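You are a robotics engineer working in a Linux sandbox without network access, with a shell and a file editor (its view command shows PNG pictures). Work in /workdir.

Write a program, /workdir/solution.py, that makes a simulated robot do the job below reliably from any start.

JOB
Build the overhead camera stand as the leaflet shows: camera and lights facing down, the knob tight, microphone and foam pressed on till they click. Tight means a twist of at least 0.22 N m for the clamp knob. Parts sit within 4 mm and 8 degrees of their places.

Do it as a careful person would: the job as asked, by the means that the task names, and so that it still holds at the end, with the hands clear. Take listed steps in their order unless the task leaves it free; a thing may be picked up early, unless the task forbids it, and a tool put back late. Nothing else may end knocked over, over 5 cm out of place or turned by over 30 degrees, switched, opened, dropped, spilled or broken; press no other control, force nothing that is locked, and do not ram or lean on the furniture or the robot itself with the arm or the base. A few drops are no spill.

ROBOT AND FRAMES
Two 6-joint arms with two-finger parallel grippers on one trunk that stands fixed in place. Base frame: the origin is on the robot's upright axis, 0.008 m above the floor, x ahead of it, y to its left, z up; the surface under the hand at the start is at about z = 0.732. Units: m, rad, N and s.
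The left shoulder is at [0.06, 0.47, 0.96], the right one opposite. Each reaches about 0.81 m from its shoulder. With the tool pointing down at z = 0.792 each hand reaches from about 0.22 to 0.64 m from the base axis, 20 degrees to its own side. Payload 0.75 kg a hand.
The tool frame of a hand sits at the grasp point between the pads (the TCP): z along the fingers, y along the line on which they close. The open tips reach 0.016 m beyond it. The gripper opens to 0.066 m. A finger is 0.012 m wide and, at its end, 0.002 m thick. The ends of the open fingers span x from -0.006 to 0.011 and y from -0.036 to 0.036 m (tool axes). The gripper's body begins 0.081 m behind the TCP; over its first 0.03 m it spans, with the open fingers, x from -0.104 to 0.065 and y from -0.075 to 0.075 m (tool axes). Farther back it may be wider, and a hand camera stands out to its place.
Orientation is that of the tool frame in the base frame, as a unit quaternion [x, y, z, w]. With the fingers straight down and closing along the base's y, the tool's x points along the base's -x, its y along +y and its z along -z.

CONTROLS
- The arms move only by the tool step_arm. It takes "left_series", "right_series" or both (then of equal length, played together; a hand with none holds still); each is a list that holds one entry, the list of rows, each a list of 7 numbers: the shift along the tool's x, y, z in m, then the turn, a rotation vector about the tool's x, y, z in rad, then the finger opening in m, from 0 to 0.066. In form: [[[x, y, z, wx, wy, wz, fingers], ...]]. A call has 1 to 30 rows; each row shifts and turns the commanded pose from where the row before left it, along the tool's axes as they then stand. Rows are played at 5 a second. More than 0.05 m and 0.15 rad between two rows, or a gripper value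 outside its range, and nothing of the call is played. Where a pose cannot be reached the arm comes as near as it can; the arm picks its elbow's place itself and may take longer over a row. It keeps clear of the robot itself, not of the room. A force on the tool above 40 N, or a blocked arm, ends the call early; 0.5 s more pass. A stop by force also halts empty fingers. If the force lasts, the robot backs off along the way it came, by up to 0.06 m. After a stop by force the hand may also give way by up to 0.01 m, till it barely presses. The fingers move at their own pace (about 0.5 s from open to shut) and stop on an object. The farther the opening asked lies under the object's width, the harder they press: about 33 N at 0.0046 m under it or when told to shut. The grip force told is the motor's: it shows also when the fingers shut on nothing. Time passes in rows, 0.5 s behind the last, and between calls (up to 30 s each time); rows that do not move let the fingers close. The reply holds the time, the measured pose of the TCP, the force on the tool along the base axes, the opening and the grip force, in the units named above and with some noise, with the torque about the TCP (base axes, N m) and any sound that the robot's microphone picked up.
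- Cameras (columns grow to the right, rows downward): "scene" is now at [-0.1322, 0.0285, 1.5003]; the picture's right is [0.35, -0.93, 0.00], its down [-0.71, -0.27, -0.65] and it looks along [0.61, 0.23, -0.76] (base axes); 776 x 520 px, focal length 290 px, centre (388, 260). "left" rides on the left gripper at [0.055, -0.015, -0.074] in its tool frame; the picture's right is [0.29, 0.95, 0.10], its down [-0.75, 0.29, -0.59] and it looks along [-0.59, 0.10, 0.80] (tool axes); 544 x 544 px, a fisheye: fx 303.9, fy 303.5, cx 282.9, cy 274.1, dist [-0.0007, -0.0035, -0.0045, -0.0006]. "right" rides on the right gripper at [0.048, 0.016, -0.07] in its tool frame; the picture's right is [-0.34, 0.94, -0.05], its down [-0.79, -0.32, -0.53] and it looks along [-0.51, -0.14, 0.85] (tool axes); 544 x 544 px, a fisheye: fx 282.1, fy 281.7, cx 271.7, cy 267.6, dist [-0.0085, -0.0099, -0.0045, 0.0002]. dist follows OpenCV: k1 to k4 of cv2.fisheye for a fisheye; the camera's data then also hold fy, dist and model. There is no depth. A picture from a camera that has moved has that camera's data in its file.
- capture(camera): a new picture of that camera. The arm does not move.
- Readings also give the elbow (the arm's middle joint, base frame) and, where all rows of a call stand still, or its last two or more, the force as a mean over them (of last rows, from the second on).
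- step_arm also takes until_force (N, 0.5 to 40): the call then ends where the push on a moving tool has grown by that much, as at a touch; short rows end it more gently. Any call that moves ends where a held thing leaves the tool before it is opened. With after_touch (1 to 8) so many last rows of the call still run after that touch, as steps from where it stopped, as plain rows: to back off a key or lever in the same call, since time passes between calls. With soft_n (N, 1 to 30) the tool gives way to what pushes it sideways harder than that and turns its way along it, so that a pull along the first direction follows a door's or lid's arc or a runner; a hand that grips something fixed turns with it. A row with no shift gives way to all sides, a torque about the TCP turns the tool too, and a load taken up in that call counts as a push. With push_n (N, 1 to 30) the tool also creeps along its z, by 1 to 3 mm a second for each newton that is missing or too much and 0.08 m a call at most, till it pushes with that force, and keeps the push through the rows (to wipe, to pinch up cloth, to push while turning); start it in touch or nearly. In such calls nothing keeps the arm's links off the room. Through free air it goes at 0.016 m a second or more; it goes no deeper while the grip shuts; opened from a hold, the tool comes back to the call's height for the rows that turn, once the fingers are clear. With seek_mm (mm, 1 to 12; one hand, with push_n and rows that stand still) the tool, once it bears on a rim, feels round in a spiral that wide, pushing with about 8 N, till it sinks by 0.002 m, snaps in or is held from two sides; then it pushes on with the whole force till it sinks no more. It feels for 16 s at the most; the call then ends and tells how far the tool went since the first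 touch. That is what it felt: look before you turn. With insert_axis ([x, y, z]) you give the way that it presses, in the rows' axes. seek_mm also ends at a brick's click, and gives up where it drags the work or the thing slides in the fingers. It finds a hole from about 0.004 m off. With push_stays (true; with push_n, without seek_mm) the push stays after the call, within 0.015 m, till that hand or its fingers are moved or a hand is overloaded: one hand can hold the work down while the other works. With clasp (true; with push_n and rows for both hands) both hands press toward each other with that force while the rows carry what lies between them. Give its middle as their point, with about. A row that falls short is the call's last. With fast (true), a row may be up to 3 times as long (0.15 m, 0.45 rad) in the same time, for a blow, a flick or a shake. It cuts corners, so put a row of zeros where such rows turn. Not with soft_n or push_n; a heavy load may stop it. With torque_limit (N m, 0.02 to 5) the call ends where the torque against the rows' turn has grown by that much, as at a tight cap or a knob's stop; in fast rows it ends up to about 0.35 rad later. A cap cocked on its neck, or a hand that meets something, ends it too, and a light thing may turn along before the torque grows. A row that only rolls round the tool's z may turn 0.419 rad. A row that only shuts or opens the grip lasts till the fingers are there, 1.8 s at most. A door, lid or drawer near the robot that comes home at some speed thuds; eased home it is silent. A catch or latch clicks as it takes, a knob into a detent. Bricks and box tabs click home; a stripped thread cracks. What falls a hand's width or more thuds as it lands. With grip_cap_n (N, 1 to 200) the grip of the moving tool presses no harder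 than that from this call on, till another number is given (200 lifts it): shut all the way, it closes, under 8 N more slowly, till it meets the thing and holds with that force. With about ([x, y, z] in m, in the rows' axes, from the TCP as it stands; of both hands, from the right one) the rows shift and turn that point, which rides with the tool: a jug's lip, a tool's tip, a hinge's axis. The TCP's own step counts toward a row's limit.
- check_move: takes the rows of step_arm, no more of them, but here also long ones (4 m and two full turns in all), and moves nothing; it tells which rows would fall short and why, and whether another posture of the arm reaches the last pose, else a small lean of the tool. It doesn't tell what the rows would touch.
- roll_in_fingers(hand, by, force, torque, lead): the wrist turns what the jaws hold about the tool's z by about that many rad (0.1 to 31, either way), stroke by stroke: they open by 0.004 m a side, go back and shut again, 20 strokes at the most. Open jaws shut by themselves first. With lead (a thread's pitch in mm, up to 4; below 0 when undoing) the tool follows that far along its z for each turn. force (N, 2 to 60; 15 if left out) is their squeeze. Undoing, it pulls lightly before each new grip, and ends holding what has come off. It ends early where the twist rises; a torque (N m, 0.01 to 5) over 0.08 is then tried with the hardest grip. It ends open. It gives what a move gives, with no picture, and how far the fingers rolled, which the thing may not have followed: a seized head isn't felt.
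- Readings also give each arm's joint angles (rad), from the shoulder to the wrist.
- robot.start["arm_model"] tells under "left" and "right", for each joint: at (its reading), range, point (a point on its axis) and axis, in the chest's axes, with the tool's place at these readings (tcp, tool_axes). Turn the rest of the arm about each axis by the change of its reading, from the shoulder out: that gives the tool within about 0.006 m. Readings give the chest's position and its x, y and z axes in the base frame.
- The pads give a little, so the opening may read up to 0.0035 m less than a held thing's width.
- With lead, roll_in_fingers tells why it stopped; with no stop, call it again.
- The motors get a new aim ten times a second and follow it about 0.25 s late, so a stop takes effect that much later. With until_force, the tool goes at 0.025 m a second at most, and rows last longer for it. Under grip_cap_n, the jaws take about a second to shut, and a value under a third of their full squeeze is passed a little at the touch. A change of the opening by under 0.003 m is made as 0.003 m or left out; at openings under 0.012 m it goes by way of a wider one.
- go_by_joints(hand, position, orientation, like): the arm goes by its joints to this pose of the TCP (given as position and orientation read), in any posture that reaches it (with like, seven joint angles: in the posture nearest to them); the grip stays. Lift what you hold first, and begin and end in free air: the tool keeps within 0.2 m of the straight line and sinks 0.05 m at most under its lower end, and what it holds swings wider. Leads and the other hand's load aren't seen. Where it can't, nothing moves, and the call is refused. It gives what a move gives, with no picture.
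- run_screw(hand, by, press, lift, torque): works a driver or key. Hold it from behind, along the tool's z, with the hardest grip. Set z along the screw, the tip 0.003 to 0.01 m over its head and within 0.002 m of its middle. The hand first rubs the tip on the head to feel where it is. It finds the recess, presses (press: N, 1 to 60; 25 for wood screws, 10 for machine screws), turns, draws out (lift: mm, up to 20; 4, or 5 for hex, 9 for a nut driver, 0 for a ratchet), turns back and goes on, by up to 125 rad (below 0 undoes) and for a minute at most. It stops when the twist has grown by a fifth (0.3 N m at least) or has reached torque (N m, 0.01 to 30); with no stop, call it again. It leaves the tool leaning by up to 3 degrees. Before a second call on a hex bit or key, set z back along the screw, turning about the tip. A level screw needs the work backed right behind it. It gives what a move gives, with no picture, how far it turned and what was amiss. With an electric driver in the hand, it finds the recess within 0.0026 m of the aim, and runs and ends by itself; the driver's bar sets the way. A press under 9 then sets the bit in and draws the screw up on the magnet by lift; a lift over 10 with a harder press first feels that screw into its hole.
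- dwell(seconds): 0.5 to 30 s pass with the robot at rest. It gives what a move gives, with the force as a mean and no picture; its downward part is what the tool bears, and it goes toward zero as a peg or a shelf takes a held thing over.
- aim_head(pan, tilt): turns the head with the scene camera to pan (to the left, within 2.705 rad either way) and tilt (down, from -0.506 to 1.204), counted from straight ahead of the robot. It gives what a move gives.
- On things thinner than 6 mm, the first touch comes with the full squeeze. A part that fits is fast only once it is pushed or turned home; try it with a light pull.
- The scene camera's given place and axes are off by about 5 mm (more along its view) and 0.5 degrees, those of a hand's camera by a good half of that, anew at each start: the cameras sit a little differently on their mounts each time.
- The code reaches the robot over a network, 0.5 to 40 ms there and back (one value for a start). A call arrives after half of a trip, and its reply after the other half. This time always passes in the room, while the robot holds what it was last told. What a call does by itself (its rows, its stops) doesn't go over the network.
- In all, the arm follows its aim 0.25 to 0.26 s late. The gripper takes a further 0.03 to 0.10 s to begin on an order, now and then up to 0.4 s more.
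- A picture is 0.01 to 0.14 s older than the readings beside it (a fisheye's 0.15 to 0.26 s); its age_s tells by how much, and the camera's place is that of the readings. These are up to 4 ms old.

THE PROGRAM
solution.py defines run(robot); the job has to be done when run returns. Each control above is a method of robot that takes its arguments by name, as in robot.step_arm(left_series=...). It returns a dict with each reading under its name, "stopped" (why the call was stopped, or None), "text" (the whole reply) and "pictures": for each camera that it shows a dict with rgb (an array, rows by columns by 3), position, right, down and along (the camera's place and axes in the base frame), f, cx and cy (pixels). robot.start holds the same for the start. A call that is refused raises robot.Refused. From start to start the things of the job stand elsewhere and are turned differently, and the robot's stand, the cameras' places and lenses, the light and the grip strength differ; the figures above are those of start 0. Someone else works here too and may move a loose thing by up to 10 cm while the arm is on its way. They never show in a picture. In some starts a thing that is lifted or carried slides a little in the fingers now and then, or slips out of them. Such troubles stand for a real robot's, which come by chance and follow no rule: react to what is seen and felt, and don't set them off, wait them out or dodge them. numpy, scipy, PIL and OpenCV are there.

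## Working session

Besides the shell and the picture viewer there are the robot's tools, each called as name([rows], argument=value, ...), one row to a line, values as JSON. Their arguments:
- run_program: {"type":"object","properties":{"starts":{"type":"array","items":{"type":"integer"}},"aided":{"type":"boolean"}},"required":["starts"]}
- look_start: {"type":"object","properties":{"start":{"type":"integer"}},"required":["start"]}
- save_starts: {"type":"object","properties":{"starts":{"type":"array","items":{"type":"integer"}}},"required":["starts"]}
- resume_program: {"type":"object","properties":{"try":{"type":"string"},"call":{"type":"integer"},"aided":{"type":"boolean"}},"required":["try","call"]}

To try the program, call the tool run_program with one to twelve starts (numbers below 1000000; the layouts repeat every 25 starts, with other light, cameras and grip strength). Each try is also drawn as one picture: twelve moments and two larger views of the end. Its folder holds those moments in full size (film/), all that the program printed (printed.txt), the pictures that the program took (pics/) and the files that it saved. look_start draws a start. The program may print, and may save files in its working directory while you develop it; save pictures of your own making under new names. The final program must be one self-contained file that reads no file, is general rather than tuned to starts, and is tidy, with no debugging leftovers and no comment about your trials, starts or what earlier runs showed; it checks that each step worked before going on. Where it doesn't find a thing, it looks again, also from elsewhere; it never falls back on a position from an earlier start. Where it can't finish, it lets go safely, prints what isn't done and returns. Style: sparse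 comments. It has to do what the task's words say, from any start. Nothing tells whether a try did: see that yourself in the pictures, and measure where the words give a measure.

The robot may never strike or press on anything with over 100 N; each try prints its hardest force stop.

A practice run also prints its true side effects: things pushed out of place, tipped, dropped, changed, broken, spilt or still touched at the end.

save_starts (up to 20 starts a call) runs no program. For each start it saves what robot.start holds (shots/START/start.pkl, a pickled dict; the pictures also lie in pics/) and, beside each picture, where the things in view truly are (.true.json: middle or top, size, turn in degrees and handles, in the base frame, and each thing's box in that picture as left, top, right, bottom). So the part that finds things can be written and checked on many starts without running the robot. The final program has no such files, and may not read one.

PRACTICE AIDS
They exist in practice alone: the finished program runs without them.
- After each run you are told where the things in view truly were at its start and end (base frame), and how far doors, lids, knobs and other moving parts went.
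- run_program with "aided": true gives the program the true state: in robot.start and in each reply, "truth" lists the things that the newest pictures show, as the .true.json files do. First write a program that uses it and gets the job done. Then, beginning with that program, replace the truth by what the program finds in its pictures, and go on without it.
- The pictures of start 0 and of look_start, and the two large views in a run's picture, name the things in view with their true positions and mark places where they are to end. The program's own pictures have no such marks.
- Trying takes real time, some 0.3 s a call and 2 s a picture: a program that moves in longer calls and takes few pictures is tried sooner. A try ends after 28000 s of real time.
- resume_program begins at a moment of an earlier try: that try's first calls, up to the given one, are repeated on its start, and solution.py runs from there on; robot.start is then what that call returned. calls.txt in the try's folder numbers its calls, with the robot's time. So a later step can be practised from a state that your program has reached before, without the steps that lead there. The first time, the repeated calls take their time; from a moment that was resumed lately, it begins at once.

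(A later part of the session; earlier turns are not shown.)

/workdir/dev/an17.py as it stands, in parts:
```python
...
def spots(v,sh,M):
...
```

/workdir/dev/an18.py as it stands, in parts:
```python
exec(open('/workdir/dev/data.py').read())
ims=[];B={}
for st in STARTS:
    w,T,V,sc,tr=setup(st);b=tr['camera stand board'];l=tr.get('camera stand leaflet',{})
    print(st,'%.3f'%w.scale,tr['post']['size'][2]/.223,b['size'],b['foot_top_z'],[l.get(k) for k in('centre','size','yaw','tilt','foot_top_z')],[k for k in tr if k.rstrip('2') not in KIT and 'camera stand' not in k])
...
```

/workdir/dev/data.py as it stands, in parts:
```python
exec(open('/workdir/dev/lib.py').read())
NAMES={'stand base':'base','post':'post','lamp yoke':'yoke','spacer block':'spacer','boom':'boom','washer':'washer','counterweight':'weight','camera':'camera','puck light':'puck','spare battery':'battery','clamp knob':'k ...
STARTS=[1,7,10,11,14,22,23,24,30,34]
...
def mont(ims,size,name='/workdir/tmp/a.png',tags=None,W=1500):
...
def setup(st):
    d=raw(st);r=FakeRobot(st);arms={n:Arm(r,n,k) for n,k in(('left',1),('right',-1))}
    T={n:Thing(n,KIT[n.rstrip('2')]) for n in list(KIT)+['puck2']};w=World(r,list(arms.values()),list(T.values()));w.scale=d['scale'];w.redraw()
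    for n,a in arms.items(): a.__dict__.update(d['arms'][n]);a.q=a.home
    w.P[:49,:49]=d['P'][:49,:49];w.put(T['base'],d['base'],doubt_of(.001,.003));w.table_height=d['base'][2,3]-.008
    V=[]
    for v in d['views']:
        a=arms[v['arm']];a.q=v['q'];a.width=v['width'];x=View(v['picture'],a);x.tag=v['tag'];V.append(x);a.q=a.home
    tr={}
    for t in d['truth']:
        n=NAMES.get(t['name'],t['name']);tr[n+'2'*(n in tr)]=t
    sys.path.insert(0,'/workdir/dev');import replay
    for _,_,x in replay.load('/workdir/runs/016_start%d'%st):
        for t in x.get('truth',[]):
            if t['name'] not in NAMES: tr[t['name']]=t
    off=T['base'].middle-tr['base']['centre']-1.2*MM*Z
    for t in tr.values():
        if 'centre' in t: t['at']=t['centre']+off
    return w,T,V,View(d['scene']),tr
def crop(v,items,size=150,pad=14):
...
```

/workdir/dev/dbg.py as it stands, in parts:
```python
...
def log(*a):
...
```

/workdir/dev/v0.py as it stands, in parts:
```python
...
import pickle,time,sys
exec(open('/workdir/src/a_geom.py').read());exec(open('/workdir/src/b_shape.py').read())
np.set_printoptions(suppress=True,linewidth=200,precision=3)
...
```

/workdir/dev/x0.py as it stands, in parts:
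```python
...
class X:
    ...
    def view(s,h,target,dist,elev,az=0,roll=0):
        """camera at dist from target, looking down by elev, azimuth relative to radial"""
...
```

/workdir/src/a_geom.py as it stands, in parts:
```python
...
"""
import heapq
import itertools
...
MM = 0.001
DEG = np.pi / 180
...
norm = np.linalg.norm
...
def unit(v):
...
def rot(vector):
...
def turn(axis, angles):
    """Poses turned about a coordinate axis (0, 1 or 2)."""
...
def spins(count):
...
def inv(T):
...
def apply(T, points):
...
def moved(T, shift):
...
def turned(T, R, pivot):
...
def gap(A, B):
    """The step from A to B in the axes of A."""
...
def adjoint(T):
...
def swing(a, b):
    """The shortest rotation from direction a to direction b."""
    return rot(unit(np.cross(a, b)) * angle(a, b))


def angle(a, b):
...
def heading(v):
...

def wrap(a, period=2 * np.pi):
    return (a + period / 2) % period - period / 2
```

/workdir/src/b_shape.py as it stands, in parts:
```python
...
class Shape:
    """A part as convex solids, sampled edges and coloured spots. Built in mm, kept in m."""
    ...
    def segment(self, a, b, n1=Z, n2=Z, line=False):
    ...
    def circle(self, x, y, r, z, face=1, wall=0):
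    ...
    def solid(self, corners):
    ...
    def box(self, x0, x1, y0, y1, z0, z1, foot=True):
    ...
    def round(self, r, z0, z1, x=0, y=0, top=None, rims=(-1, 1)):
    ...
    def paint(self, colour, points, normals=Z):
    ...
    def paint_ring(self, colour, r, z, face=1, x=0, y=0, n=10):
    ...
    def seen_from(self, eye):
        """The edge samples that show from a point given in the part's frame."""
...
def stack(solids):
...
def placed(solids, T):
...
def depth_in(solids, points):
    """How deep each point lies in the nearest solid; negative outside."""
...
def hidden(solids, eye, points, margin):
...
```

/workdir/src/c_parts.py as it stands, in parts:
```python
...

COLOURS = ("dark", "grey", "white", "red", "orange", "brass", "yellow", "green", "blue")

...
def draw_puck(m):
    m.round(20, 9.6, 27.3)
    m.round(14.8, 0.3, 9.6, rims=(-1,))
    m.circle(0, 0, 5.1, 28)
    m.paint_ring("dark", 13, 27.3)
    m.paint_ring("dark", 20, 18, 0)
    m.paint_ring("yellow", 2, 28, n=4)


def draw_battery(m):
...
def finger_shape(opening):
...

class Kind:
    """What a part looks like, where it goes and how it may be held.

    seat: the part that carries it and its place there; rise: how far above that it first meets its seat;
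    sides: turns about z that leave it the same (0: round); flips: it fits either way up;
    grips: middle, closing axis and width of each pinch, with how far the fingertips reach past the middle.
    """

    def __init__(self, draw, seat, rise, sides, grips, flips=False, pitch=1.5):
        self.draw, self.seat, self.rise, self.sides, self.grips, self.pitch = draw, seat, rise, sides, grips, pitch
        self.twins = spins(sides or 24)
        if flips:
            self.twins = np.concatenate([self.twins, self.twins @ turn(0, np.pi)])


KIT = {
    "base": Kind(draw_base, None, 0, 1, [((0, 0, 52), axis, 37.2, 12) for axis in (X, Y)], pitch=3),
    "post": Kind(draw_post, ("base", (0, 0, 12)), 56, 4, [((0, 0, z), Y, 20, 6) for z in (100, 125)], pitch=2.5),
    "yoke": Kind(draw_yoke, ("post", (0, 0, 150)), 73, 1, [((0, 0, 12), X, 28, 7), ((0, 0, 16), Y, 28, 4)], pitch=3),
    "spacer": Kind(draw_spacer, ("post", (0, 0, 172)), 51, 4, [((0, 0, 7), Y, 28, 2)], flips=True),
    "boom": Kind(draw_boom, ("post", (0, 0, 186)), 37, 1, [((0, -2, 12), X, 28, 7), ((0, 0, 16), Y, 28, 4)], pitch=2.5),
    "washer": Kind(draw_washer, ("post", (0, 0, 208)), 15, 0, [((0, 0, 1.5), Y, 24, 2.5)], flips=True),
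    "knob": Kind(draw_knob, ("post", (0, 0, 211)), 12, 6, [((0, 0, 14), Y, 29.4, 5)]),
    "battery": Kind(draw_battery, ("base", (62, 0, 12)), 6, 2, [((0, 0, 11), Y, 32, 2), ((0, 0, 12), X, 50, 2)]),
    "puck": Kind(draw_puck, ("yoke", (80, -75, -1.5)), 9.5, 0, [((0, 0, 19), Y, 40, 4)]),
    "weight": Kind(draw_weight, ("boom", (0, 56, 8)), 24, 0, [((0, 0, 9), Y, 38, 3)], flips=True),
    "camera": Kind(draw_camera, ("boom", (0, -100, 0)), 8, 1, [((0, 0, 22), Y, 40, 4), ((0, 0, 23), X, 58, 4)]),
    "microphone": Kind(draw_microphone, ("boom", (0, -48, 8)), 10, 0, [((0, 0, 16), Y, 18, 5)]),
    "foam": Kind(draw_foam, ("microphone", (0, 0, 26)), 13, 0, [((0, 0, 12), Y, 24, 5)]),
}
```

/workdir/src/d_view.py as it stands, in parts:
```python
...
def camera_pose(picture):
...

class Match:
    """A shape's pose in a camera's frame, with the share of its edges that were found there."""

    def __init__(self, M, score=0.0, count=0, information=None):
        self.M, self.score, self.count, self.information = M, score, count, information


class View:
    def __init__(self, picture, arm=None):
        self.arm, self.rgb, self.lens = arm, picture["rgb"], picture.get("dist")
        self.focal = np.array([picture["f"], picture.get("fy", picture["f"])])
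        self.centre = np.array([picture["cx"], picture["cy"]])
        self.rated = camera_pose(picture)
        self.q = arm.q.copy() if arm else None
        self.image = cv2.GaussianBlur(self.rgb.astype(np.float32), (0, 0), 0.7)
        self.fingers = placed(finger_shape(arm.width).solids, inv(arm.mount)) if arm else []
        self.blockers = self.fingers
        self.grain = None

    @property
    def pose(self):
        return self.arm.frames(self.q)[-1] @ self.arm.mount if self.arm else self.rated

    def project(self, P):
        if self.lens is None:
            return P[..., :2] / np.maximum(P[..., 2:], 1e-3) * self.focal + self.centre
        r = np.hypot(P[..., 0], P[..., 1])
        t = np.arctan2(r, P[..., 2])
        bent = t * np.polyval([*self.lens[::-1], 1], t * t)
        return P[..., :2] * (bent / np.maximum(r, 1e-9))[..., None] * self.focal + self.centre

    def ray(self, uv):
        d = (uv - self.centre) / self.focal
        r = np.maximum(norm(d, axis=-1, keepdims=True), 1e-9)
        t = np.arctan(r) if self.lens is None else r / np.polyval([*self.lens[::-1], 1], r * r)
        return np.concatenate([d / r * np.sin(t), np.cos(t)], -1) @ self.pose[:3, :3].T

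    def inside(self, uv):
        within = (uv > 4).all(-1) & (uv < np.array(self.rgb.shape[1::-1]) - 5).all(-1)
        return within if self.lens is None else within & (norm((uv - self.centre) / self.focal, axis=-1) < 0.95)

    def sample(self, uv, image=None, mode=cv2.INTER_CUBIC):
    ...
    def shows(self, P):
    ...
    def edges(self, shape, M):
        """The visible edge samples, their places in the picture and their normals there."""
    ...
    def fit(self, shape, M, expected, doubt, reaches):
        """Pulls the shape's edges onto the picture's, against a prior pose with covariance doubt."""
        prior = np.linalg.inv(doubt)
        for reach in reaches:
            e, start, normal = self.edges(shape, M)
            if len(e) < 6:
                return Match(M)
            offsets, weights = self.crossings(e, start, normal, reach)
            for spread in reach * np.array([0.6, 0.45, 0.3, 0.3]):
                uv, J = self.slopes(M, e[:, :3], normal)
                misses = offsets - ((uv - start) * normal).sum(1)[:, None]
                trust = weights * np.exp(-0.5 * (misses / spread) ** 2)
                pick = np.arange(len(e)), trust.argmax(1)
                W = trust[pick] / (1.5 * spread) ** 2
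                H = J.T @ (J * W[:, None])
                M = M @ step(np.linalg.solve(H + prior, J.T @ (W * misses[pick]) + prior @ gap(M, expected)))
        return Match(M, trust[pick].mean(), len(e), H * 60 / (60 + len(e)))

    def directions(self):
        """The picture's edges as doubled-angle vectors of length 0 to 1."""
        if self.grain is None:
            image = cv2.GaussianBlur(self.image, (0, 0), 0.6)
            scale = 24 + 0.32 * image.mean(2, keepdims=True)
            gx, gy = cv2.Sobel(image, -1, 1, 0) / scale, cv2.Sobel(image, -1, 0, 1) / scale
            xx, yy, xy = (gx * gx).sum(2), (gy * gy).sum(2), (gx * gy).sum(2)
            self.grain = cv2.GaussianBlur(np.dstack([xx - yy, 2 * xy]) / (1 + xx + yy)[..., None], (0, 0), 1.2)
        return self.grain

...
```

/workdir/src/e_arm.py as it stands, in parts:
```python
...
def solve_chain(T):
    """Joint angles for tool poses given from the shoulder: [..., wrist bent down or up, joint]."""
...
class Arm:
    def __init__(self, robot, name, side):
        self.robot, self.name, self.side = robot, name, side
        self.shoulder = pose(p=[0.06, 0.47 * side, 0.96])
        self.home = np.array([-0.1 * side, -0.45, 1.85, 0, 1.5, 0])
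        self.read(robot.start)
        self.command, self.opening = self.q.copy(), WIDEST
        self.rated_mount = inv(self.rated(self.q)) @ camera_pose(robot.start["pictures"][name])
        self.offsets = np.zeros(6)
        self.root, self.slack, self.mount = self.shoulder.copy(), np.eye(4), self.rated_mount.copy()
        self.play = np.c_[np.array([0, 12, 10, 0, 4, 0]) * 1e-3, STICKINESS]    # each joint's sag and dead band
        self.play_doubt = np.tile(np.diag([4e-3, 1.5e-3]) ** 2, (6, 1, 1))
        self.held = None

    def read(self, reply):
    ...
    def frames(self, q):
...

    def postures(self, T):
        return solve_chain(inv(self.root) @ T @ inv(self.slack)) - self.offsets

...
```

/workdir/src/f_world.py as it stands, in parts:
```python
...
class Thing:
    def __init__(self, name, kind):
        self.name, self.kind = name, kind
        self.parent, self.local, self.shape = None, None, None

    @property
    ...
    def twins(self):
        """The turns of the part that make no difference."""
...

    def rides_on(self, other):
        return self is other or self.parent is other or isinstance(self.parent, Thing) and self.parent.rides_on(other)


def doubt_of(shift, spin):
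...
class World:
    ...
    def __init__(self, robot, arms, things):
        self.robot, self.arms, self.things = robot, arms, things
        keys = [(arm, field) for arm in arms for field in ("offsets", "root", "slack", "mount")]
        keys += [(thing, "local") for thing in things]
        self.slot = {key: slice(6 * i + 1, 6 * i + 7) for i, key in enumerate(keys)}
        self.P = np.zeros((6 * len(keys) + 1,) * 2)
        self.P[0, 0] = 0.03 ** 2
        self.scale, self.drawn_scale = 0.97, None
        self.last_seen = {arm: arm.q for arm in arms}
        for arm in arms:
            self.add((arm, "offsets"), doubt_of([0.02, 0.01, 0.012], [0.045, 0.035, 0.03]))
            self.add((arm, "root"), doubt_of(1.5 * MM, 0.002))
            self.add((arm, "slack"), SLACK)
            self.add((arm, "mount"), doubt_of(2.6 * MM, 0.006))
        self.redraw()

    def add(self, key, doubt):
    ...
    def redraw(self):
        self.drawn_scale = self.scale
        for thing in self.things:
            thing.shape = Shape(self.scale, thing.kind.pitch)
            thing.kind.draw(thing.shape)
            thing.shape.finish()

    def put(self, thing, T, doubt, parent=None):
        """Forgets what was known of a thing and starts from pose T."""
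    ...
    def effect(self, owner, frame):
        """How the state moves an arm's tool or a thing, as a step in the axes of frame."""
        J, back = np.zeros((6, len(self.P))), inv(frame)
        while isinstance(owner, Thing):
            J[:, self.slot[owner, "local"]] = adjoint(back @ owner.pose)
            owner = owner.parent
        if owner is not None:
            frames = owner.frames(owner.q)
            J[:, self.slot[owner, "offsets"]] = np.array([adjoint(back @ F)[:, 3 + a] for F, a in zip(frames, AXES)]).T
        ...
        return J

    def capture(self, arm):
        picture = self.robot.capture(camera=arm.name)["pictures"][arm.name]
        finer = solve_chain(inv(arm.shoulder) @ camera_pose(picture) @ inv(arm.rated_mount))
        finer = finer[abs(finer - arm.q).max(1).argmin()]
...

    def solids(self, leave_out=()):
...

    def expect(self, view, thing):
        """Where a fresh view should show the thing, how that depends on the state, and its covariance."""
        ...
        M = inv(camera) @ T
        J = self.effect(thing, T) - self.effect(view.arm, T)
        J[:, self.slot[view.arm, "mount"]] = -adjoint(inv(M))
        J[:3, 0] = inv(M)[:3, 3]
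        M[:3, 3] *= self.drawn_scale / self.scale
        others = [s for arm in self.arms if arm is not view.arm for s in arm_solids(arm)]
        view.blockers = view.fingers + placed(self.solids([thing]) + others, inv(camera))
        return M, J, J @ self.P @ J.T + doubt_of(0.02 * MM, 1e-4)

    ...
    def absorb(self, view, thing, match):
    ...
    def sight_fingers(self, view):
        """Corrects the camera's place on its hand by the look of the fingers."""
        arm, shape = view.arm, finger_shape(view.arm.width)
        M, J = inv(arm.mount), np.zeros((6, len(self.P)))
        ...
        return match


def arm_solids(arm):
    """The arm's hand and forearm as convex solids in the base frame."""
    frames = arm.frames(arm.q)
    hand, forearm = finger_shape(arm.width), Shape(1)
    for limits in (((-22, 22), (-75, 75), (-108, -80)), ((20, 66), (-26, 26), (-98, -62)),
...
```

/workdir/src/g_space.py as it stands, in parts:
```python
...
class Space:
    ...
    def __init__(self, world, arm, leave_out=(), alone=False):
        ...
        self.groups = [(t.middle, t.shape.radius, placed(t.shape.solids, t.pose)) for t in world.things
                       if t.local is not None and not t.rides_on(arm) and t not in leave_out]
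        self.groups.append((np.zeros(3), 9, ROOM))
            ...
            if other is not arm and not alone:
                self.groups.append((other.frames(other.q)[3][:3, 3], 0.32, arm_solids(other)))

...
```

View /workdir/tmp/a.png

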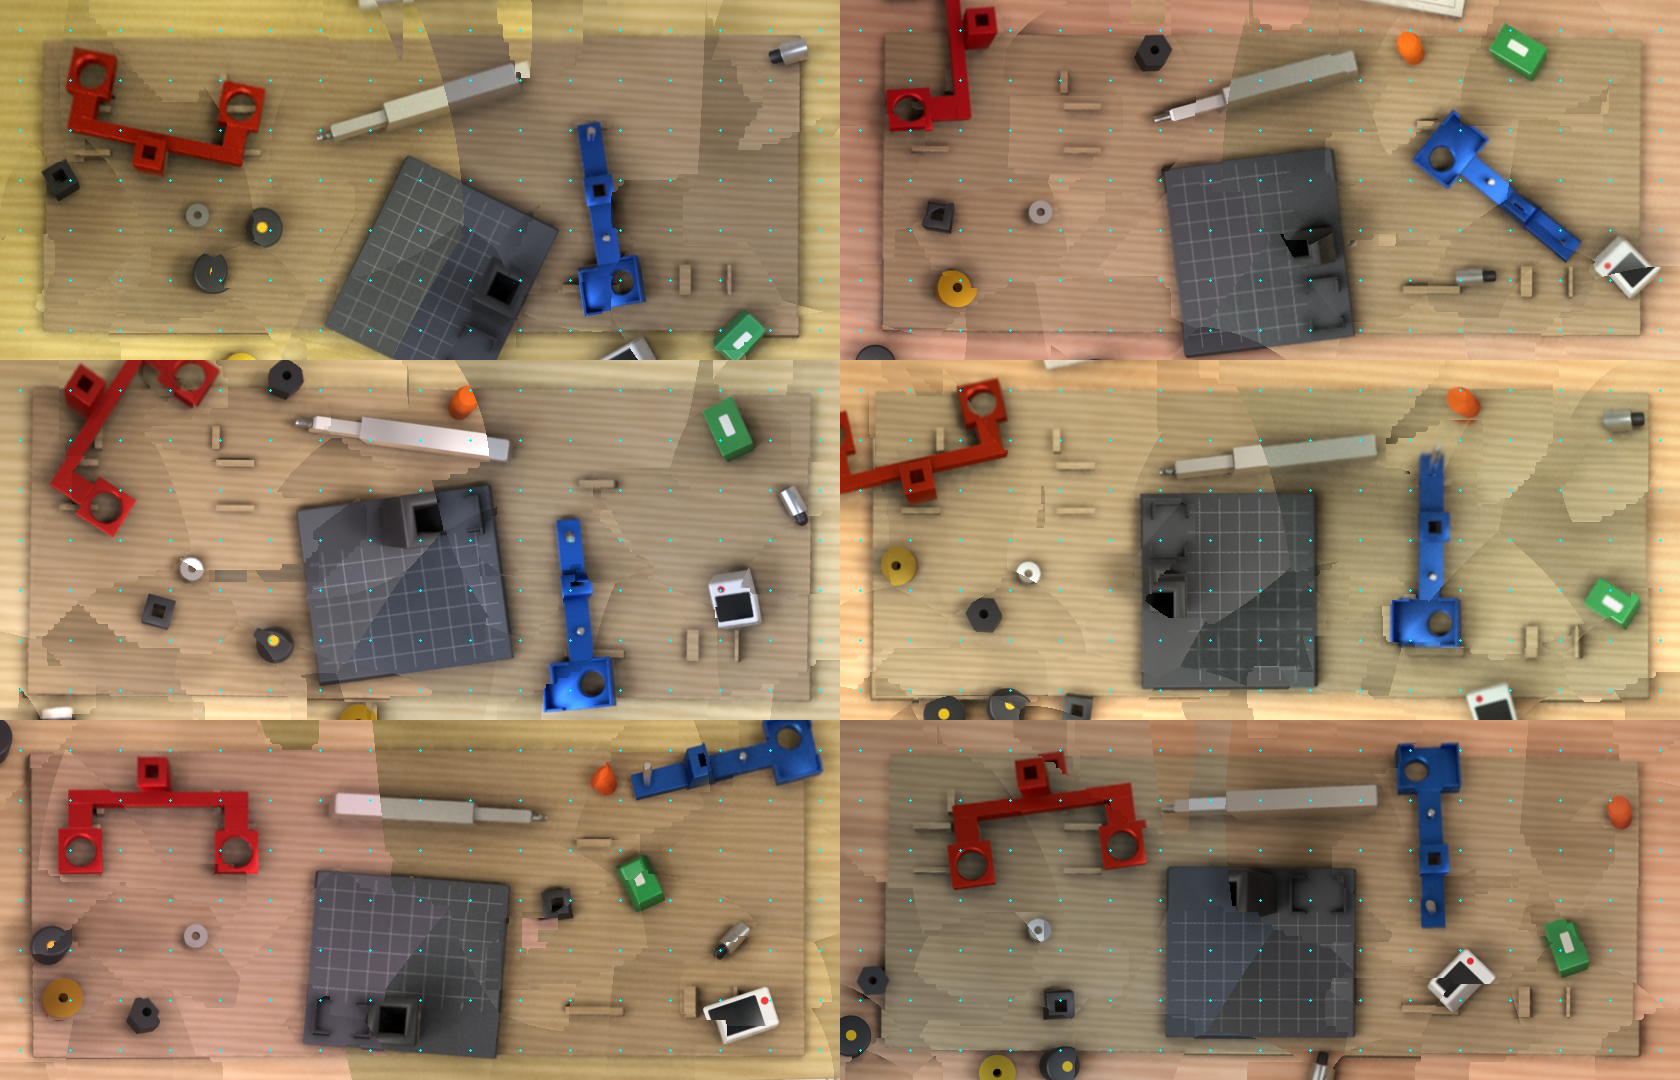

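```bash
cd /workdir && cp -r src tmp/src_v1 && python3 - <<'E'
import re
def sub(f,a,b,n=1):
    s=open(f).read();assert a in s,(f,a);open(f,'w').write(s.replace(a,b) if n==0 else s.replace(a,b,n))
sub('src/a_geom.py','def wrap(','''def ramp(value, zero, one):
    return np.clip((value - zero) / (one - zero), 0, 1)


def wrap(''')
sub('src/a_geom.py',"    return rot(unit(np.cross(a, b)) * angle(a, b))","    return rot(unit(np.cross(a, b) + 1e-11 * X) * angle(a, b))")
f='src/c_parts.py'
sub(f,'COLOURS = ("dark", "grey", "white", "red", "orange", "brass", "yellow", "green", "blue")','''COLOURS = ("dark", "pale", "red", "orange", "yellow", "green", "blue")


def draw_board(m):
    m.box(-400, 400, -160, 160, -8, 0, foot=False)
    ribs = [(x, y, 20, 3) for x in (-350, -190) for y in (36, 82)] + [(x, 108, 4, 12) for x in (-330, -210)]
    for x, y, a, b in ribs + [(180, 63, 18, 3.5), (180, -110, 30, 3), (279, -103, 6, 15), (325, -103, 2, 15)]:
        m.box(x - a, x + a, y - b, y + b, 0, 8, foot=False)
    m.round(8, 0, 7, -235, -30, rims=())


def draw_leaflet(m):
    face = unit([0, -270, 130])
    corners = [(-213, 0, 0), (213, 0, 0), (213, 130, 270), (-213, 130, 270)]
    for a, b in zip(corners, np.roll(corners, -1, 0)):
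        m.segment(a, b, face, face)
    m.solid(corners + [(-213, 196, 0), (213, 196, 0)])
    m.paint("pale", [(x, 130 * u, 270 * u) for x in (-195, -100, 0, 100, 195) for u in (0.06, 0.3, 0.6, 0.85)], face)''')
for a,b in(('"grey"','"pale"'),('"white"','"pale"'),('"brass"','"yellow"')): sub(f,a,b,0)
sub(f,'''    m.paint_ring("yellow", 2, 28, n=4)''','''    m.paint_ring("yellow", 2, 28, n=4)
    m.paint_ring("pale", 14.8, 4, 0)
    m.paint_ring("pale", 8, 0.3, -1)''')
s=open(f).read();s=s[:s.index('class Kind:')]+'''class Kind:
    """What a part looks like, where it goes and how it may be held.

    seat: the part that carries it and its place there; rise: how far above that it first meets its seat;
    sides: turns about z that leave it the same (0: round); flips: it fits either way up;
    grips: middle, closing axis and width of each pinch, with how far the fingertips reach past the middle.
    """

    def __init__(self, draw, colours, seat=None, rise=0, sides=1, grips=(), flips=False, pitch=1.5):
        self.draw, self.seat, self.rise, self.sides, self.grips, self.pitch = draw, seat, rise, sides, grips, pitch
        self.colours = [COLOURS.index(colour) for colour in colours.split()]
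        self.twins = spins(sides or 24)
        if flips:
            self.twins = np.concatenate([self.twins, self.twins @ turn(0, np.pi)])


HUB_GRIPS = [((0, -1, 12), X, 28, 7), ((0, 0, 16), Y, 28, 4)]
KIT = {
    "board": Kind(draw_board, "", pitch=5),
    "leaflet": Kind(draw_leaflet, "pale", pitch=7),
    "base": Kind(draw_base, "dark", pitch=3),
    "post": Kind(draw_post, "pale", ("base", 0, 0, 12), 56, 4, [((0, 0, z), Y, 20, 6) for z in (100, 125)], pitch=2.5),
    "yoke": Kind(draw_yoke, "red", ("post", 0, 0, 150), 73, 1, HUB_GRIPS, pitch=3),
    "spacer": Kind(draw_spacer, "dark", ("post", 0, 0, 172), 51, 4, [((0, 0, 7), Y, 28, 2)], flips=True),
    "boom": Kind(draw_boom, "blue", ("post", 0, 0, 186), 37, 1, HUB_GRIPS, pitch=2.5),
    "washer": Kind(draw_washer, "pale", ("post", 0, 0, 208), 15, 0, [((0, 0, 1.5), Y, 24, 2.5)], flips=True),
    "knob": Kind(draw_knob, "dark", ("post", 0, 0, 211), 12, 6, [((0, 0, 14), Y, 33, 5), ((0, 0, 14), X, 34, 5)]),
    "battery": Kind(draw_battery, "green", ("base", 62, 0, 12), 6, 2, [((0, 0, 11), Y, 32, 2), ((0, 0, 12), X, 50, 2)]),
    "first light": Kind(draw_puck, "dark", ("yoke", 80, -75, -2.2), 9.5, 0, [((0, 0, 19), Y, 40, 4)]),
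    "second light": Kind(draw_puck, "dark", ("yoke", -80, -75, -2.2), 9.5, 0, [((0, 0, 19), Y, 40, 4)]),
    "weight": Kind(draw_weight, "yellow", ("boom", 0, 56, 8), 24, 0, [((0, 0, 9), Y, 38, 3)], flips=True),
    "camera": Kind(draw_camera, "pale dark", ("boom", 0, -100, -0.5), 8, 1,
                   [((0, 0, 22), Y, 40, 4), ((0, 0, 23), X, 58, 4)]),
    "microphone": Kind(draw_microphone, "pale", ("boom", 0, -48, 8), 10, 0, [((0, 0, 16), Y, 18, 4)]),
    "foam": Kind(draw_foam, "orange", ("microphone", 0, 0, 26), 13, 0, [((0, 0, 12), Y, 24, 5)]),
}
''';open(f,'w').write(s)

f='src/d_view.py'
s=open(f).read()
s=s[:s.index('class Match:')]+'''class Match:
    """A shape's pose in a camera's frame, with the share of its edges and colours that were found there."""

    def __init__(self, M, score=0.0, count=0, information=None):
        self.M, self.score, self.count, self.information = M, score, count, information


class Head:
    name, q = "scene", None

    def __init__(self):
        self.mount, self.white = None, np.ones(3)

    def eye(self, _):
        return self.mount


class View:
    def __init__(self, picture, camera):
        self.camera, self.q, self.lens = camera, camera.q, picture.get("dist")
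        self.focal = np.array([picture["f"], picture.get("fy", picture["f"])])
        self.centre = np.array([picture["cx"], picture["cy"]])
        self.image = cv2.GaussianBlur(picture["rgb"].astype(np.float32), (0, 0), 0.7)
        self.size = np.array(self.image.shape[1::-1])
        self.fingers = [] if self.q is None else placed(finger_shape(camera.width).solids, inv(camera.mount))
        self.blockers = self.fingers
        self.grains = {}

    @property
    def pose(self):
        return self.camera.eye(self.q)

    @functools.cached_property
    def tints(self):
        """How well each pixel shows each of the colours, from 0 to 1."""
        rgb = self.image / self.camera.white.astype(np.float32)
        red, green, blue = np.moveaxis(np.log(rgb + 7), 2, 0)
        warm, gold, hue, light = red - green, green - blue, red - blue, np.log(rgb.mean(2) + 1)
        light += 1.2 * hue - np.median(np.r_[4.8, light[(hue > 0.3) & (hue < 0.8) & (light > 4)]])
        grey = ramp(np.minimum(warm, gold), -0.25, -0.12)
        return np.dstack([grey * ramp(hue, 0.8, 0.55) * ramp(light, 0.2, -0.1),
                          grey * ramp(hue, 0.38, 0.24) * ramp(light, -0.1, 0.12),
                          ramp(warm, 0.75, 1.05), ramp(warm, 0.36, 0.52) * ramp(warm, 1.3, 1.05) * ramp(gold, 0.1, 0.25),
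                          ramp(gold, 0.58, 0.8) * ramp(abs(warm - 0.22), 0.4, 0.27),
                          ramp(warm, -0.05, -0.22) * ramp(gold, 0, 0.2), ramp(gold, -0.12, -0.28)])

'''+s[s.index('    def project('):s.index('    def directions(')]+'''    def spots(self, shape, M):
        """The visible colour spots: their places in the picture, their colours and their weights."""
        s, eye = shape.spots, inv(M)[:3, 3]
        facing = (unit(eye - s[:, :3]) * s[:, 3:6]).sum(1)
        seen = (facing > 0.25) & self.shows(apply(M, s[:, :3])) & ~hidden(shape.solids, eye, s[:, :3] + MM * s[:, 3:6], 0)
        return self.project(apply(M, s[seen, :3])), s[seen, 6].astype(int), facing[seen]

    def agreement(self, shape, M, shifts=np.zeros((1, 2))):
        uv, colours, weights = self.spots(shape, M)
        u, v = np.clip(uv + shifts[:, None] + 0.5, 0, self.size - 1).astype(int).T
        glare = self.image[v, u, 1] > 240
        return (weights @ np.maximum(self.tints[v, u, colours[:, None]], 0.6 * glare) + 0.4) / (weights.sum() + 0.5)

    def directions(self, blur):
        """The picture's edges as doubled-angle vectors."""
        if blur not in self.grains:
            image = cv2.GaussianBlur(self.image, (0, 0), 0.6 * blur)
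            scale = (24 + 0.32 * image.mean(2, keepdims=True)) / blur ** 0.5
            gx, gy = cv2.Sobel(image, -1, 1, 0) / scale, cv2.Sobel(image, -1, 0, 1) / scale
            xx, yy, xy = (gx * gx).sum(2), (gy * gy).sum(2), (gx * gy).sum(2)
            grain = np.dstack([xx - yy, 2 * xy]) / (1 + xx + yy)[..., None]
            self.grains[blur] = cv2.GaussianBlur(grain, (0, 0), 1.2 * blur)
        return self.grains[blur]

    def slide(self, shape, M, reach, blur=1):
        """Shifts the shape across the picture to where its edges and colours agree best."""
        e, uv, n = (a[::max(1, len(a) // 150)] for a in self.edges(shape, M))
        if len(e) < 6:
            return Match(M)
        marks = 2 * blur * np.arange(-(reach // (2 * blur)), reach // (2 * blur) + 1)
        shifts = np.stack(np.meshgrid(marks, marks), -1).reshape(-1, 2)
        found = self.sample(uv + shifts[:, None], self.directions(blur), cv2.INTER_NEAREST)
        scores = found.reshape(len(shifts), -1) @ np.c_[n[:, 0] ** 2 - n[:, 1] ** 2, 2 * n[:, 0] * n[:, 1]].ravel()
        scores = scores / (len(e) + 8) * (0.3 + 0.7 * self.agreement(shape, M, shifts))
        middle = apply(M, e[:, :3].mean(0))
        J = (self.project(middle + 1e-5 * np.eye(3)) - self.project(middle)).T / 1e-5
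        return Match(moved(M, np.linalg.pinv(J) @ shifts[scores.argmax()]), scores.max(), len(e))
'''
s=s.replace("np.array(self.rgb.shape[1::-1]) - 5","self.size - 5").replace("        return Match(M, trust[pick].mean(), len(e),","        score = trust[pick].mean() * min(1, 0.4 + 0.8 * self.agreement(shape, M)[0])\n        return Match(M, score, len(e),")
open(f,'w').write(s)
sub('src/a_geom.py','import heapq','import functools\nimport heapq')
sub('src/e_arm.py',"        self.held = None\n","        self.held, self.white = None, np.ones(3)\n")
sub('src/e_arm.py',"    def postures(self, T):","    def eye(self, q):\n        return self.frames(q)[-1] @ self.mount\n\n    def postures(self, T):")

f='src/f_world.py'
sub(f,"        self.parent, self.local, self.shape = None, None, None\n","        self.parent, self.local, self.shape, self.size = None, None, None, 1.0\n\n    @property\n    def known(self):\n        return self.local is not None\n")
sub(f,"    def rides_on(",'''    @functools.cached_property
    def rests(self):
        """The rotations in which the part can lie, the steadiest first."""
        pieces = self.shape.corners
        centre = np.average([piece.mean(0) for piece in pieces], 0, [ConvexHull(piece).volume for piece in pieces])
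        planes = np.unique(ConvexHull(self.shape.points).equations.round(6), axis=0)
        heights = -(planes[:, :3] @ centre + planes[:, 3])
        steady = (depth_in([planes], centre + heights[:, None] * planes[:, :3]) > -1e-5) & (heights < 3 * heights.min())
        ups = []
        for up in -planes[steady, :3][np.argsort(heights[steady])]:
            if all(angle(self.kind.twins[:, :3, :3] @ up, other).min() > 0.3 for other in ups):
                ups.append(up)
        return [swing(up, Z) for up in ups] if self.kind.seat else [np.eye(3)]

    def around(self, point, R):
        """The pose with this rotation that has the part's middle at the point."""
        return pose(R, point - R @ self.shape.middle)

    def rides_on(''')
sub(f,"        self.robot, self.arms, self.things = robot, arms, things\n","        self.robot, self.arms, self.things, self.head = robot, arms, things, Head()\n")
sub(f,'''        keys += [(thing, "local") for thing in things]''','''        keys += [(self.head, "mount")] + [(thing, "local") for thing in things]''')
sub(f,"        self.scale, self.drawn_scale = 0.97, None\n","        self.scale, self.drawn_scale, self.table_height = 0.97, None, 0.74\n        self.add((self.head, \"mount\"), doubt_of([0.005, 0.005, 0.01], 0.009))\n")
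sub(f,"Shape(self.scale, thing.kind.pitch)","Shape(self.scale * thing.size, thing.kind.pitch)")
sub(f,"        if owner is not None:\n","        if owner in self.arms:\n")
sub(f,'''        finer = solve_chain(inv(arm''','''        if arm is self.head:
            arm.mount = camera_pose(picture) if arm.mount is None else arm.mount
            return View(picture, arm)
        finer = solve_chain(inv(arm''')
sub(f,"self.effect(view.arm, T)","self.effect(view.camera, T)");sub(f,'self.slot[view.arm, "mount"]','self.slot[view.camera, "mount"]')
sub(f,'''        others = [s for arm in self.arms if arm is not view.arm for s in arm_solids(arm)]
        view.blockers = view.fingers + placed(self.solids([thing]) + others, inv(camera))
''','''        self.obscure(view, thing)
''')
sub(f,"    def expect(self",'''    def obscure(self, view, thing):
        """Tells the view what may hide the thing."""
        others = [s for arm in self.arms if arm is not view.camera for s in arm_solids(arm, arm.q)]
        view.blockers = view.fingers + placed(self.solids([thing]) + others, inv(view.pose))

    def expect(self''')
sub(f,"view.arm, finger_shape(view.arm.width)","view.camera, finger_shape(view.camera.width)")
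sub(f,"def arm_solids(arm):","def arm_solids(arm, q):");sub(f,"    frames = arm.frames(arm.q)\n    hand,","    frames = arm.frames(q)\n    hand,")
sub(f,"t.local is not None","t.known",0)
sub('src/g_space.py',"arm_solids(other)","arm_solids(other, other.q)");sub('src/g_space.py',"t.local is not None","t.known",0)
E
cat > src/i_find.py <<'E'


# ---------------------------------------------------------------- finding things

CELL = 0.003
CHART = np.stack(np.meshgrid(np.arange(0.17, 0.9, CELL), np.arange(-0.72, 0.72, CELL), 0), -1)[:, :, 0]


def hints(world, view, thing, most=4):
    """Places on the table where the picture has a patch of the thing's colour and size, the likeliest first."""
    shape, R = thing.shape, thing.rests[0]
    points = CHART + (world.table_height + 0.018) * Z
    P = apply(inv(view.pose), points.reshape(-1, 3)).reshape(points.shape)
    uv = view.project(P)
    seen = view.inside(uv) & (P[..., 2] > 0)
    chart = view.sample(uv, view.tints[..., thing.kind.colours].sum(2), cv2.INTER_LINEAR).clip(0, 1) * seen
    world.obscure(view, thing)
    covered = np.zeros(chart.shape, np.uint8)
    covered[::2, ::2] = cv2.dilate(chart, np.ones((3, 3)))[::2, ::2] > 0.15
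    covered[covered > 0] = hidden(view.blockers, np.zeros(3), P[covered > 0], 1.5 * MM)
    chart *= 1 - cv2.dilate(covered, np.ones((3, 3)))
    half = int(shape.radius / CELL) + 5
    best = np.zeros(chart.shape, np.float32)
    for S in spins(24 if shape.radius > 0.05 else 3):
        figure = np.zeros((2 * half + 1,) * 2, np.float32)
        for piece in shape.corners:
            outline = ((piece - shape.middle) @ (S[:2, :3] @ R).T / CELL + half).round().astype(np.int32)
            cv2.fillConvexPoly(figure, cv2.convexHull(outline), 1)
        rim = cv2.dilate(figure, np.ones((11, 11))) - cv2.dilate(figure, np.ones((5, 5)))
        best = np.maximum(best, cv2.filter2D(chart, -1, figure / figure.sum() - 1.5 * rim / rim.sum()))
    found = []
    while len(found) < most and best.max() > 0.12:
        row, column = divmod(best.argmax(), best.shape[1])
        found.append((best.max(), points[row, column]))
        cv2.circle(best, (int(column), int(row)), half - 3, 0, -1)
    return found


def lying(thing, point):
    """The ways in which a thing may lie around a point."""
    count = 60 if thing.shape.radius > 0.05 else 24
    for R in thing.rests:
        alike = (thing.kind.sides or count) if abs(R[2, 2]) > 0.999 else 1
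        yield from thing.around(point, spins(count)[:count // alike, :3, :3] @ R)


def search(world, view, thing, seeds, reach, doubt=doubt_of(6 * MM, 0.2)):
    """The best match near any of the seed poses, which may be off by reach."""
    world.obscure(view, thing)
    shape, seeds = thing.shape, inv(view.pose) @ np.array(list(seeds))
    pixel = norm(apply(seeds[0], shape.middle)) / view.focal[0]
    blur = 2 if shape.radius > 45 * pixel and view.lens is not None else 1
    A = adjoint(pose(p=shape.middle))

    def refine(starts):
        matches = [view.fit(shape, M, M, A @ doubt @ A.T, reaches) for M in starts for reaches in ((4, 3, 2), (9, 6, 3, 2))]
        for match in matches:
            match.score *= min(1, 1.8 * match.count / (1 + len(shape.seen_from(inv(match.M)[:3, 3]))))
        return max(matches, key=lambda match: match.score)

    slid = sorted((view.slide(shape, M, int(min(reach / pixel, 100)), blur) for M in seeds), key=lambda match: -match.score)
    best = refine(match.M for match in slid[:5])
    if 0.25 < best.score < 0.62 and thing.kind.seat:
        middle = apply(best.M, shape.middle)
        best = refine([best.M] + [turned(best.M, rot(0.45 * axis), middle) for axis in spins(6)[:, :3, 0]])
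    return best
E
python3 - <<'E'
s=open('/workdir/dev/data.py').read()
s=s.replace("T={n:Thing(n,KIT[n.rstrip('2')]) for n in list(KIT)+['puck2']}","T={n:Thing(n,KIT[n]) for n in KIT}")
s=s.replace("x.tag=v['tag'];","x.tag={'puck':'first light','puck2':'second light'}.get(v['tag'],v['tag']);x.rgb=v['picture']['rgb'];").replace("'puck light':'puck'","'puck light':'first light'").replace("tr[n+'2'*(n in tr)]=t","tr['second light' if n in tr else n]=t")
s=s.replace("    return w,T,V,View(d['scene']),tr","""    w.head.mount=camera_pose(d['scene']);sc=View(d['scene'],w.head);sc.rgb=d['scene']['rgb']
    for c,v in((w.head,sc),*[(v.camera,v) for v in V if v.tag=='cal'][::3]):
        x=v.sample(v.spots(T['base'].shape,inv(v.pose)@T['base'].pose)[0][None])[0];c.white=np.median(x/x.mean(1,keepdims=True),0)
    return w,T,V,sc,tr""")
open('/workdir/dev/data.py','w').write(s)
E
cat > dev/an19.py <<'E'
exec(open('/workdir/dev/data.py').read())
ims=[]
for st in STARTS:
    w,T,V,sc,tr=setup(st);t0=time.time();b=T['base'];true=b.pose;b.local=None;z=w.table_height;w.table_height=.74;wh=w.head.white;w.head.white=np.ones(3)
    H=hints(w,sc,b);m=search(w,sc,b,lying(b,H[0][1]+.025*Z),.03,doubt_of(.01,[.01,.01,.1]));print(st,[round(float(h[0]),2) for h in H],'%.2f'%m.score,gap(true,sc.pose@m.M)*1e3,'%.1fs'%(time.time()-t0))
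    w.table_height=z;b.local=true;w.head.white=wh;del sc.tints;w.absorb(sc,b,w.match(sc,b));E=[]
    l=T['leaflet'];m=search(w,sc,l,[moved(turn(2,a*DEG),[x,0,z]) for a in range(-114,-65,8) for x in(.64,.7,.76)],.3,doubt_of(.04,[.003,.003,.1]));P=sc.pose@m.M;eye=sc.pose[:3,3];k=(z-eye[2])/(P[2,3]-eye[2]);t=tr['camera stand leaflet']
    P[:3,3]=eye+k*(P[:3,3]-eye);l.size=k;E.append(sc.edges(l.shape,m.M)[1]);w.redraw();w.put(l,P,doubt_of(.005,.01));print('   leaflet %.2f size %.3f/%.3f'%(m.score,k*w.scale,t['size'][0]/.427),(l.middle-t['at'])*1e3,'%.1f'%(heading(P[:3,0])/DEG-t['yaw']),end='')
    o=T['board'];m=search(w,sc,o,[moved(turn(2,a*DEG),[b.middle[0]+.05,b.middle[1],true[2,3]]) for a in np.arange(-108,-71,1.5)],.1,doubt_of([.01,.01,.001],[.003,.003,.03]));P=sc.pose@m.M;t=tr['camera stand board'];E.append(sc.edges(o.shape,m.M)[1])
    print('  board %.2f'%m.score,(P[:3,3]-t['at'])*1e3,'%.1f'%(heading(P[:3,0])/DEG-t['yaw']),'%.1fs'%(time.time()-t0));ims.append(crop(sc,E,500,4)[70:430]);r=[]
    for n,th in T.items():
        if th.kind.seat and n in tr:
            H=hints(w,sc,th,10);d=[norm(h[1][:2]-tr[n]['at'][:2]) for h in H];i=np.argmin(d+[.03]);r.append('%s %s'%(n[:4],'%d/%d %.2f %.0f'%(i,len(H),H[i][0],d[i]*1e3) if i<len(H) else 'MISS'))
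    print('   ',' | '.join(r),'%.1fs'%(time.time()-t0))
mont(ims[:9],(500,360))
E
python3 dev/an19.py
```

```text
1 [0.95, 0.35, 0.29, 0.27] 0.68 [ 4.58  5.74 -2.09 -1.75  0.66 -6.03] 0.6s
   leaflet 0.74 size 0.928/0.927 [15.17  1.43  0.55] 0.3  board 0.43 [-18.14  -7.68  13.94] 0.3 1.4s
    post 0/10 0.75 5 | yoke 0/4 0.66 2 | spac 1/10 0.89 9 | boom 0/4 0.84 1 | wash MISS | knob 2/10 0.81 6 | batt 0/3 0.85 1 | firs 2/10 0.71 2 | seco 3/10 0.70 5 | weig 0/4 0.96 8 | came 0/10 0.98 5 | micr 9/10 0.52 10 | foam 0/10 0.86 6 2.2s
7 [0.35, 0.34, 0.3, 0.27] 0.08 [  165.13  -383.37    15.86     5.57    -6.86 -2084.22] 0.6s
   leaflet 0.62 size 0.983/1.042 [ 0.5  13.61 -7.25] -0.9  board 0.47 [-7.78 -2.02  5.02] -0.4 1.4s
    post 0/10 0.76 9 | yoke 0/3 0.51 2 | spac 2/10 0.86 13 | boom 0/4 0.76 5 | wash MISS | knob 0/10 0.94 1 | batt 0/1 0.82 0 | firs 2/10 0.76 4 | seco 4/10 0.68 2 | weig 0/6 0.72 5 | came 0/10 0.78 1 | micr MISS | foam 0/10 0.91 1 2.2s
10 [0.93, 0.37, 0.33, 0.3] 0.62 [-5.5  -6.03 -0.46  0.68  7.07  5.05] 0.6s
   leaflet 0.68 size 0.964/0.948 [13.   -6.8   0.72] -2.2  board 0.44 [-8.72 -0.98  4.63] -0.6 1.4s
    post 0/8 0.90 9 | yoke 0/3 0.42 5 | spac 0/10 0.96 3 | boom 0/4 0.85 4 | wash MISS | knob 1/10 0.94 3 | batt 0/1 0.89 6 | firs 4/10 0.78 1 | seco 3/10 0.78 2 | weig 0/5 0.93 4 | came 0/10 0.76 7 | micr 5/10 0.56 8 | foam 0/10 0.88 3 2.3s
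11 [0.72, 0.45, 0.31, 0.3] 0.69 [-6.27  4.22  7.69  1.94 -1.7  16.38] 0.6s
   leaflet 0.68 size 1.042/1.040 [ 4.   -0.37 -0.12] -0.1  board 0.39 [-4.3  -0.14 -2.42] 0.4 1.6s
    post 0/10 0.86 7 | yoke 0/4 0.56 3 | spac 3/10 0.88 1 | boom 0/5 0.81 2 | wash 5/10 0.63 1 | knob 2/10 0.89 4 | batt 0/3 0.75 3 | firs 2/10 0.74 4 | seco 1/10 0.79 4 | weig 0/5 0.94 2 | came 0/10 0.62 7 | micr MISS | foam 0/10 0.85 2 2.5s
14 [0.44, 0.34, 0.33, 0.33] 0.17 [ -489.19  -267.87     8.7     -7.28    -0.3  -2142.96] 0.6s
   leaflet 0.73 size 0.945/0.944 [ 3.08 -5.14  0.57] -1.3  board 0.53 [-3.05  0.18 -1.1 ] -0.4 1.4s
    post 2/10 0.57 10 | yoke 0/3 0.57 5 | spac 0/10 0.97 2 | boom 0/4 0.73 3 | wash MISS | knob 3/10 0.76 1 | batt 0/1 0.84 4 | firs 3/10 0.65 6 | seco 1/10 0.76 3 | weig 0/5 0.93 4 | came 2/10 0.65 8 | micr MISS | foam 0/10 0.85 1 2.2s
22 [0.65, 0.35, 0.33, 0.33] 0.63 [-4.25  0.29 17.47  1.7  -1.95  0.43] 0.5s
   leaflet 0.68 size 1.057/1.054 [5.47 0.64 0.92] 0.1  board 0.44 [-4.85 -0.16  1.7 ] 0.3 1.5s
    post 3/10 0.63 9 | yoke 0/3 0.61 1 | spac 2/10 0.90 5 | boom 0/4 0.81 2 | wash MISS | knob 0/10 0.94 3 | batt 0/1 0.87 2 | firs 1/10 0.81 5 | seco 2/10 0.79 2 | weig 0/3 0.96 2 | came 0/10 0.91 3 | micr MISS | foam 0/10 0.91 2 2.3s
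23 [0.64, 0.45, 0.32, 0.27] 0.70 [-0.69  1.54 13.56  7.64  4.63 -7.35] 0.5s
   leaflet 0.69 size 1.016/1.009 [4.56 0.95 0.55] -0.3  board 0.43 [-1.62  2.48 -3.52] -0.1 1.5s
    post 2/10 0.66 9 | yoke 0/3 0.57 4 | spac 0/10 0.88 1 | boom 0/5 0.78 4 | wash MISS | knob 4/10 0.69 8 | batt 0/3 0.89 1 | firs 1/10 0.81 4 | seco 0/10 0.82 2 | weig 0/4 0.99 5 | came 0/10 0.93 6 | micr MISS | foam 0/10 0.83 4 2.3s
24 [0.73, 0.33, 0.29, 0.28] 0.72 [ 4.53 -7.76 -0.01 -9.56 -2.85 -4.92] 0.6s
   leaflet 0.72 size 1.020/1.021 [4.44 0.26 0.04] 0.7  board 0.50 [-6.12  1.22  3.05] -0.3 1.5s
    post 1/10 0.81 6 | yoke 0/5 0.60 1 | spac 0/10 0.98 3 | boom 0/4 0.68 4 | wash MISS | knob 2/10 0.93 1 | batt 0/2 0.91 2 | firs 4/10 0.74 1 | seco 2/10 0.81 6 | weig 0/4 0.95 1 | came 0/10 0.90 11 | micr MISS | foam 0/10 0.95 2 2.3s
30 [0.62, 0.34, 0.34, 0.29] 0.70 [ 1.47 -2.69  7.31  6.54 -4.55  0.77] 0.6s
   leaflet 0.73 size 0.965/0.960 [ 4.9  -2.13  0.58] -0.4  board 0.48 [-3.96 -1.61 -1.42] -0.4 1.4s
    post 0/10 0.86 7 | yoke 0/3 0.63 5 | spac 0/10 0.96 7 | boom 0/8 0.71 4 | wash MISS | knob 0/10 0.91 2 | batt 0/3 0.88 2 | firs 3/10 0.76 4 | seco 2/10 0.76 3 | weig 0/4 0.84 2 | came 0/10 0.92 7 | micr MISS | foam 0/3 0.92 2 2.3s
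34 [0.68, 0.34, 0.33, 0.27] 0.65 [ 4.07  3.47  8.06  7.01 -9.22  6.05] 0.6s
   leaflet 0.72 size 1.018/1.012 [ 8.09 -5.51  0.74] -0.8  board 0.48 [-4.72 -0.4  -0.1 ] -0.4 1.5s
    post 0/10 0.88 8 | yoke 0/4 0.66 3 | spac 0/10 0.97 2 | boom 0/4 0.75 5 | wash MISS | knob 1/10 0.85 3 | batt 0/3 0.88 4 | firs 2/10 0.76 3 | seco 4/10 0.73 2 | weig 0/4 0.94 4 | came 0/10 0.83 5 | micr MISS | foam 0/10 0.91 5 2.4s
```

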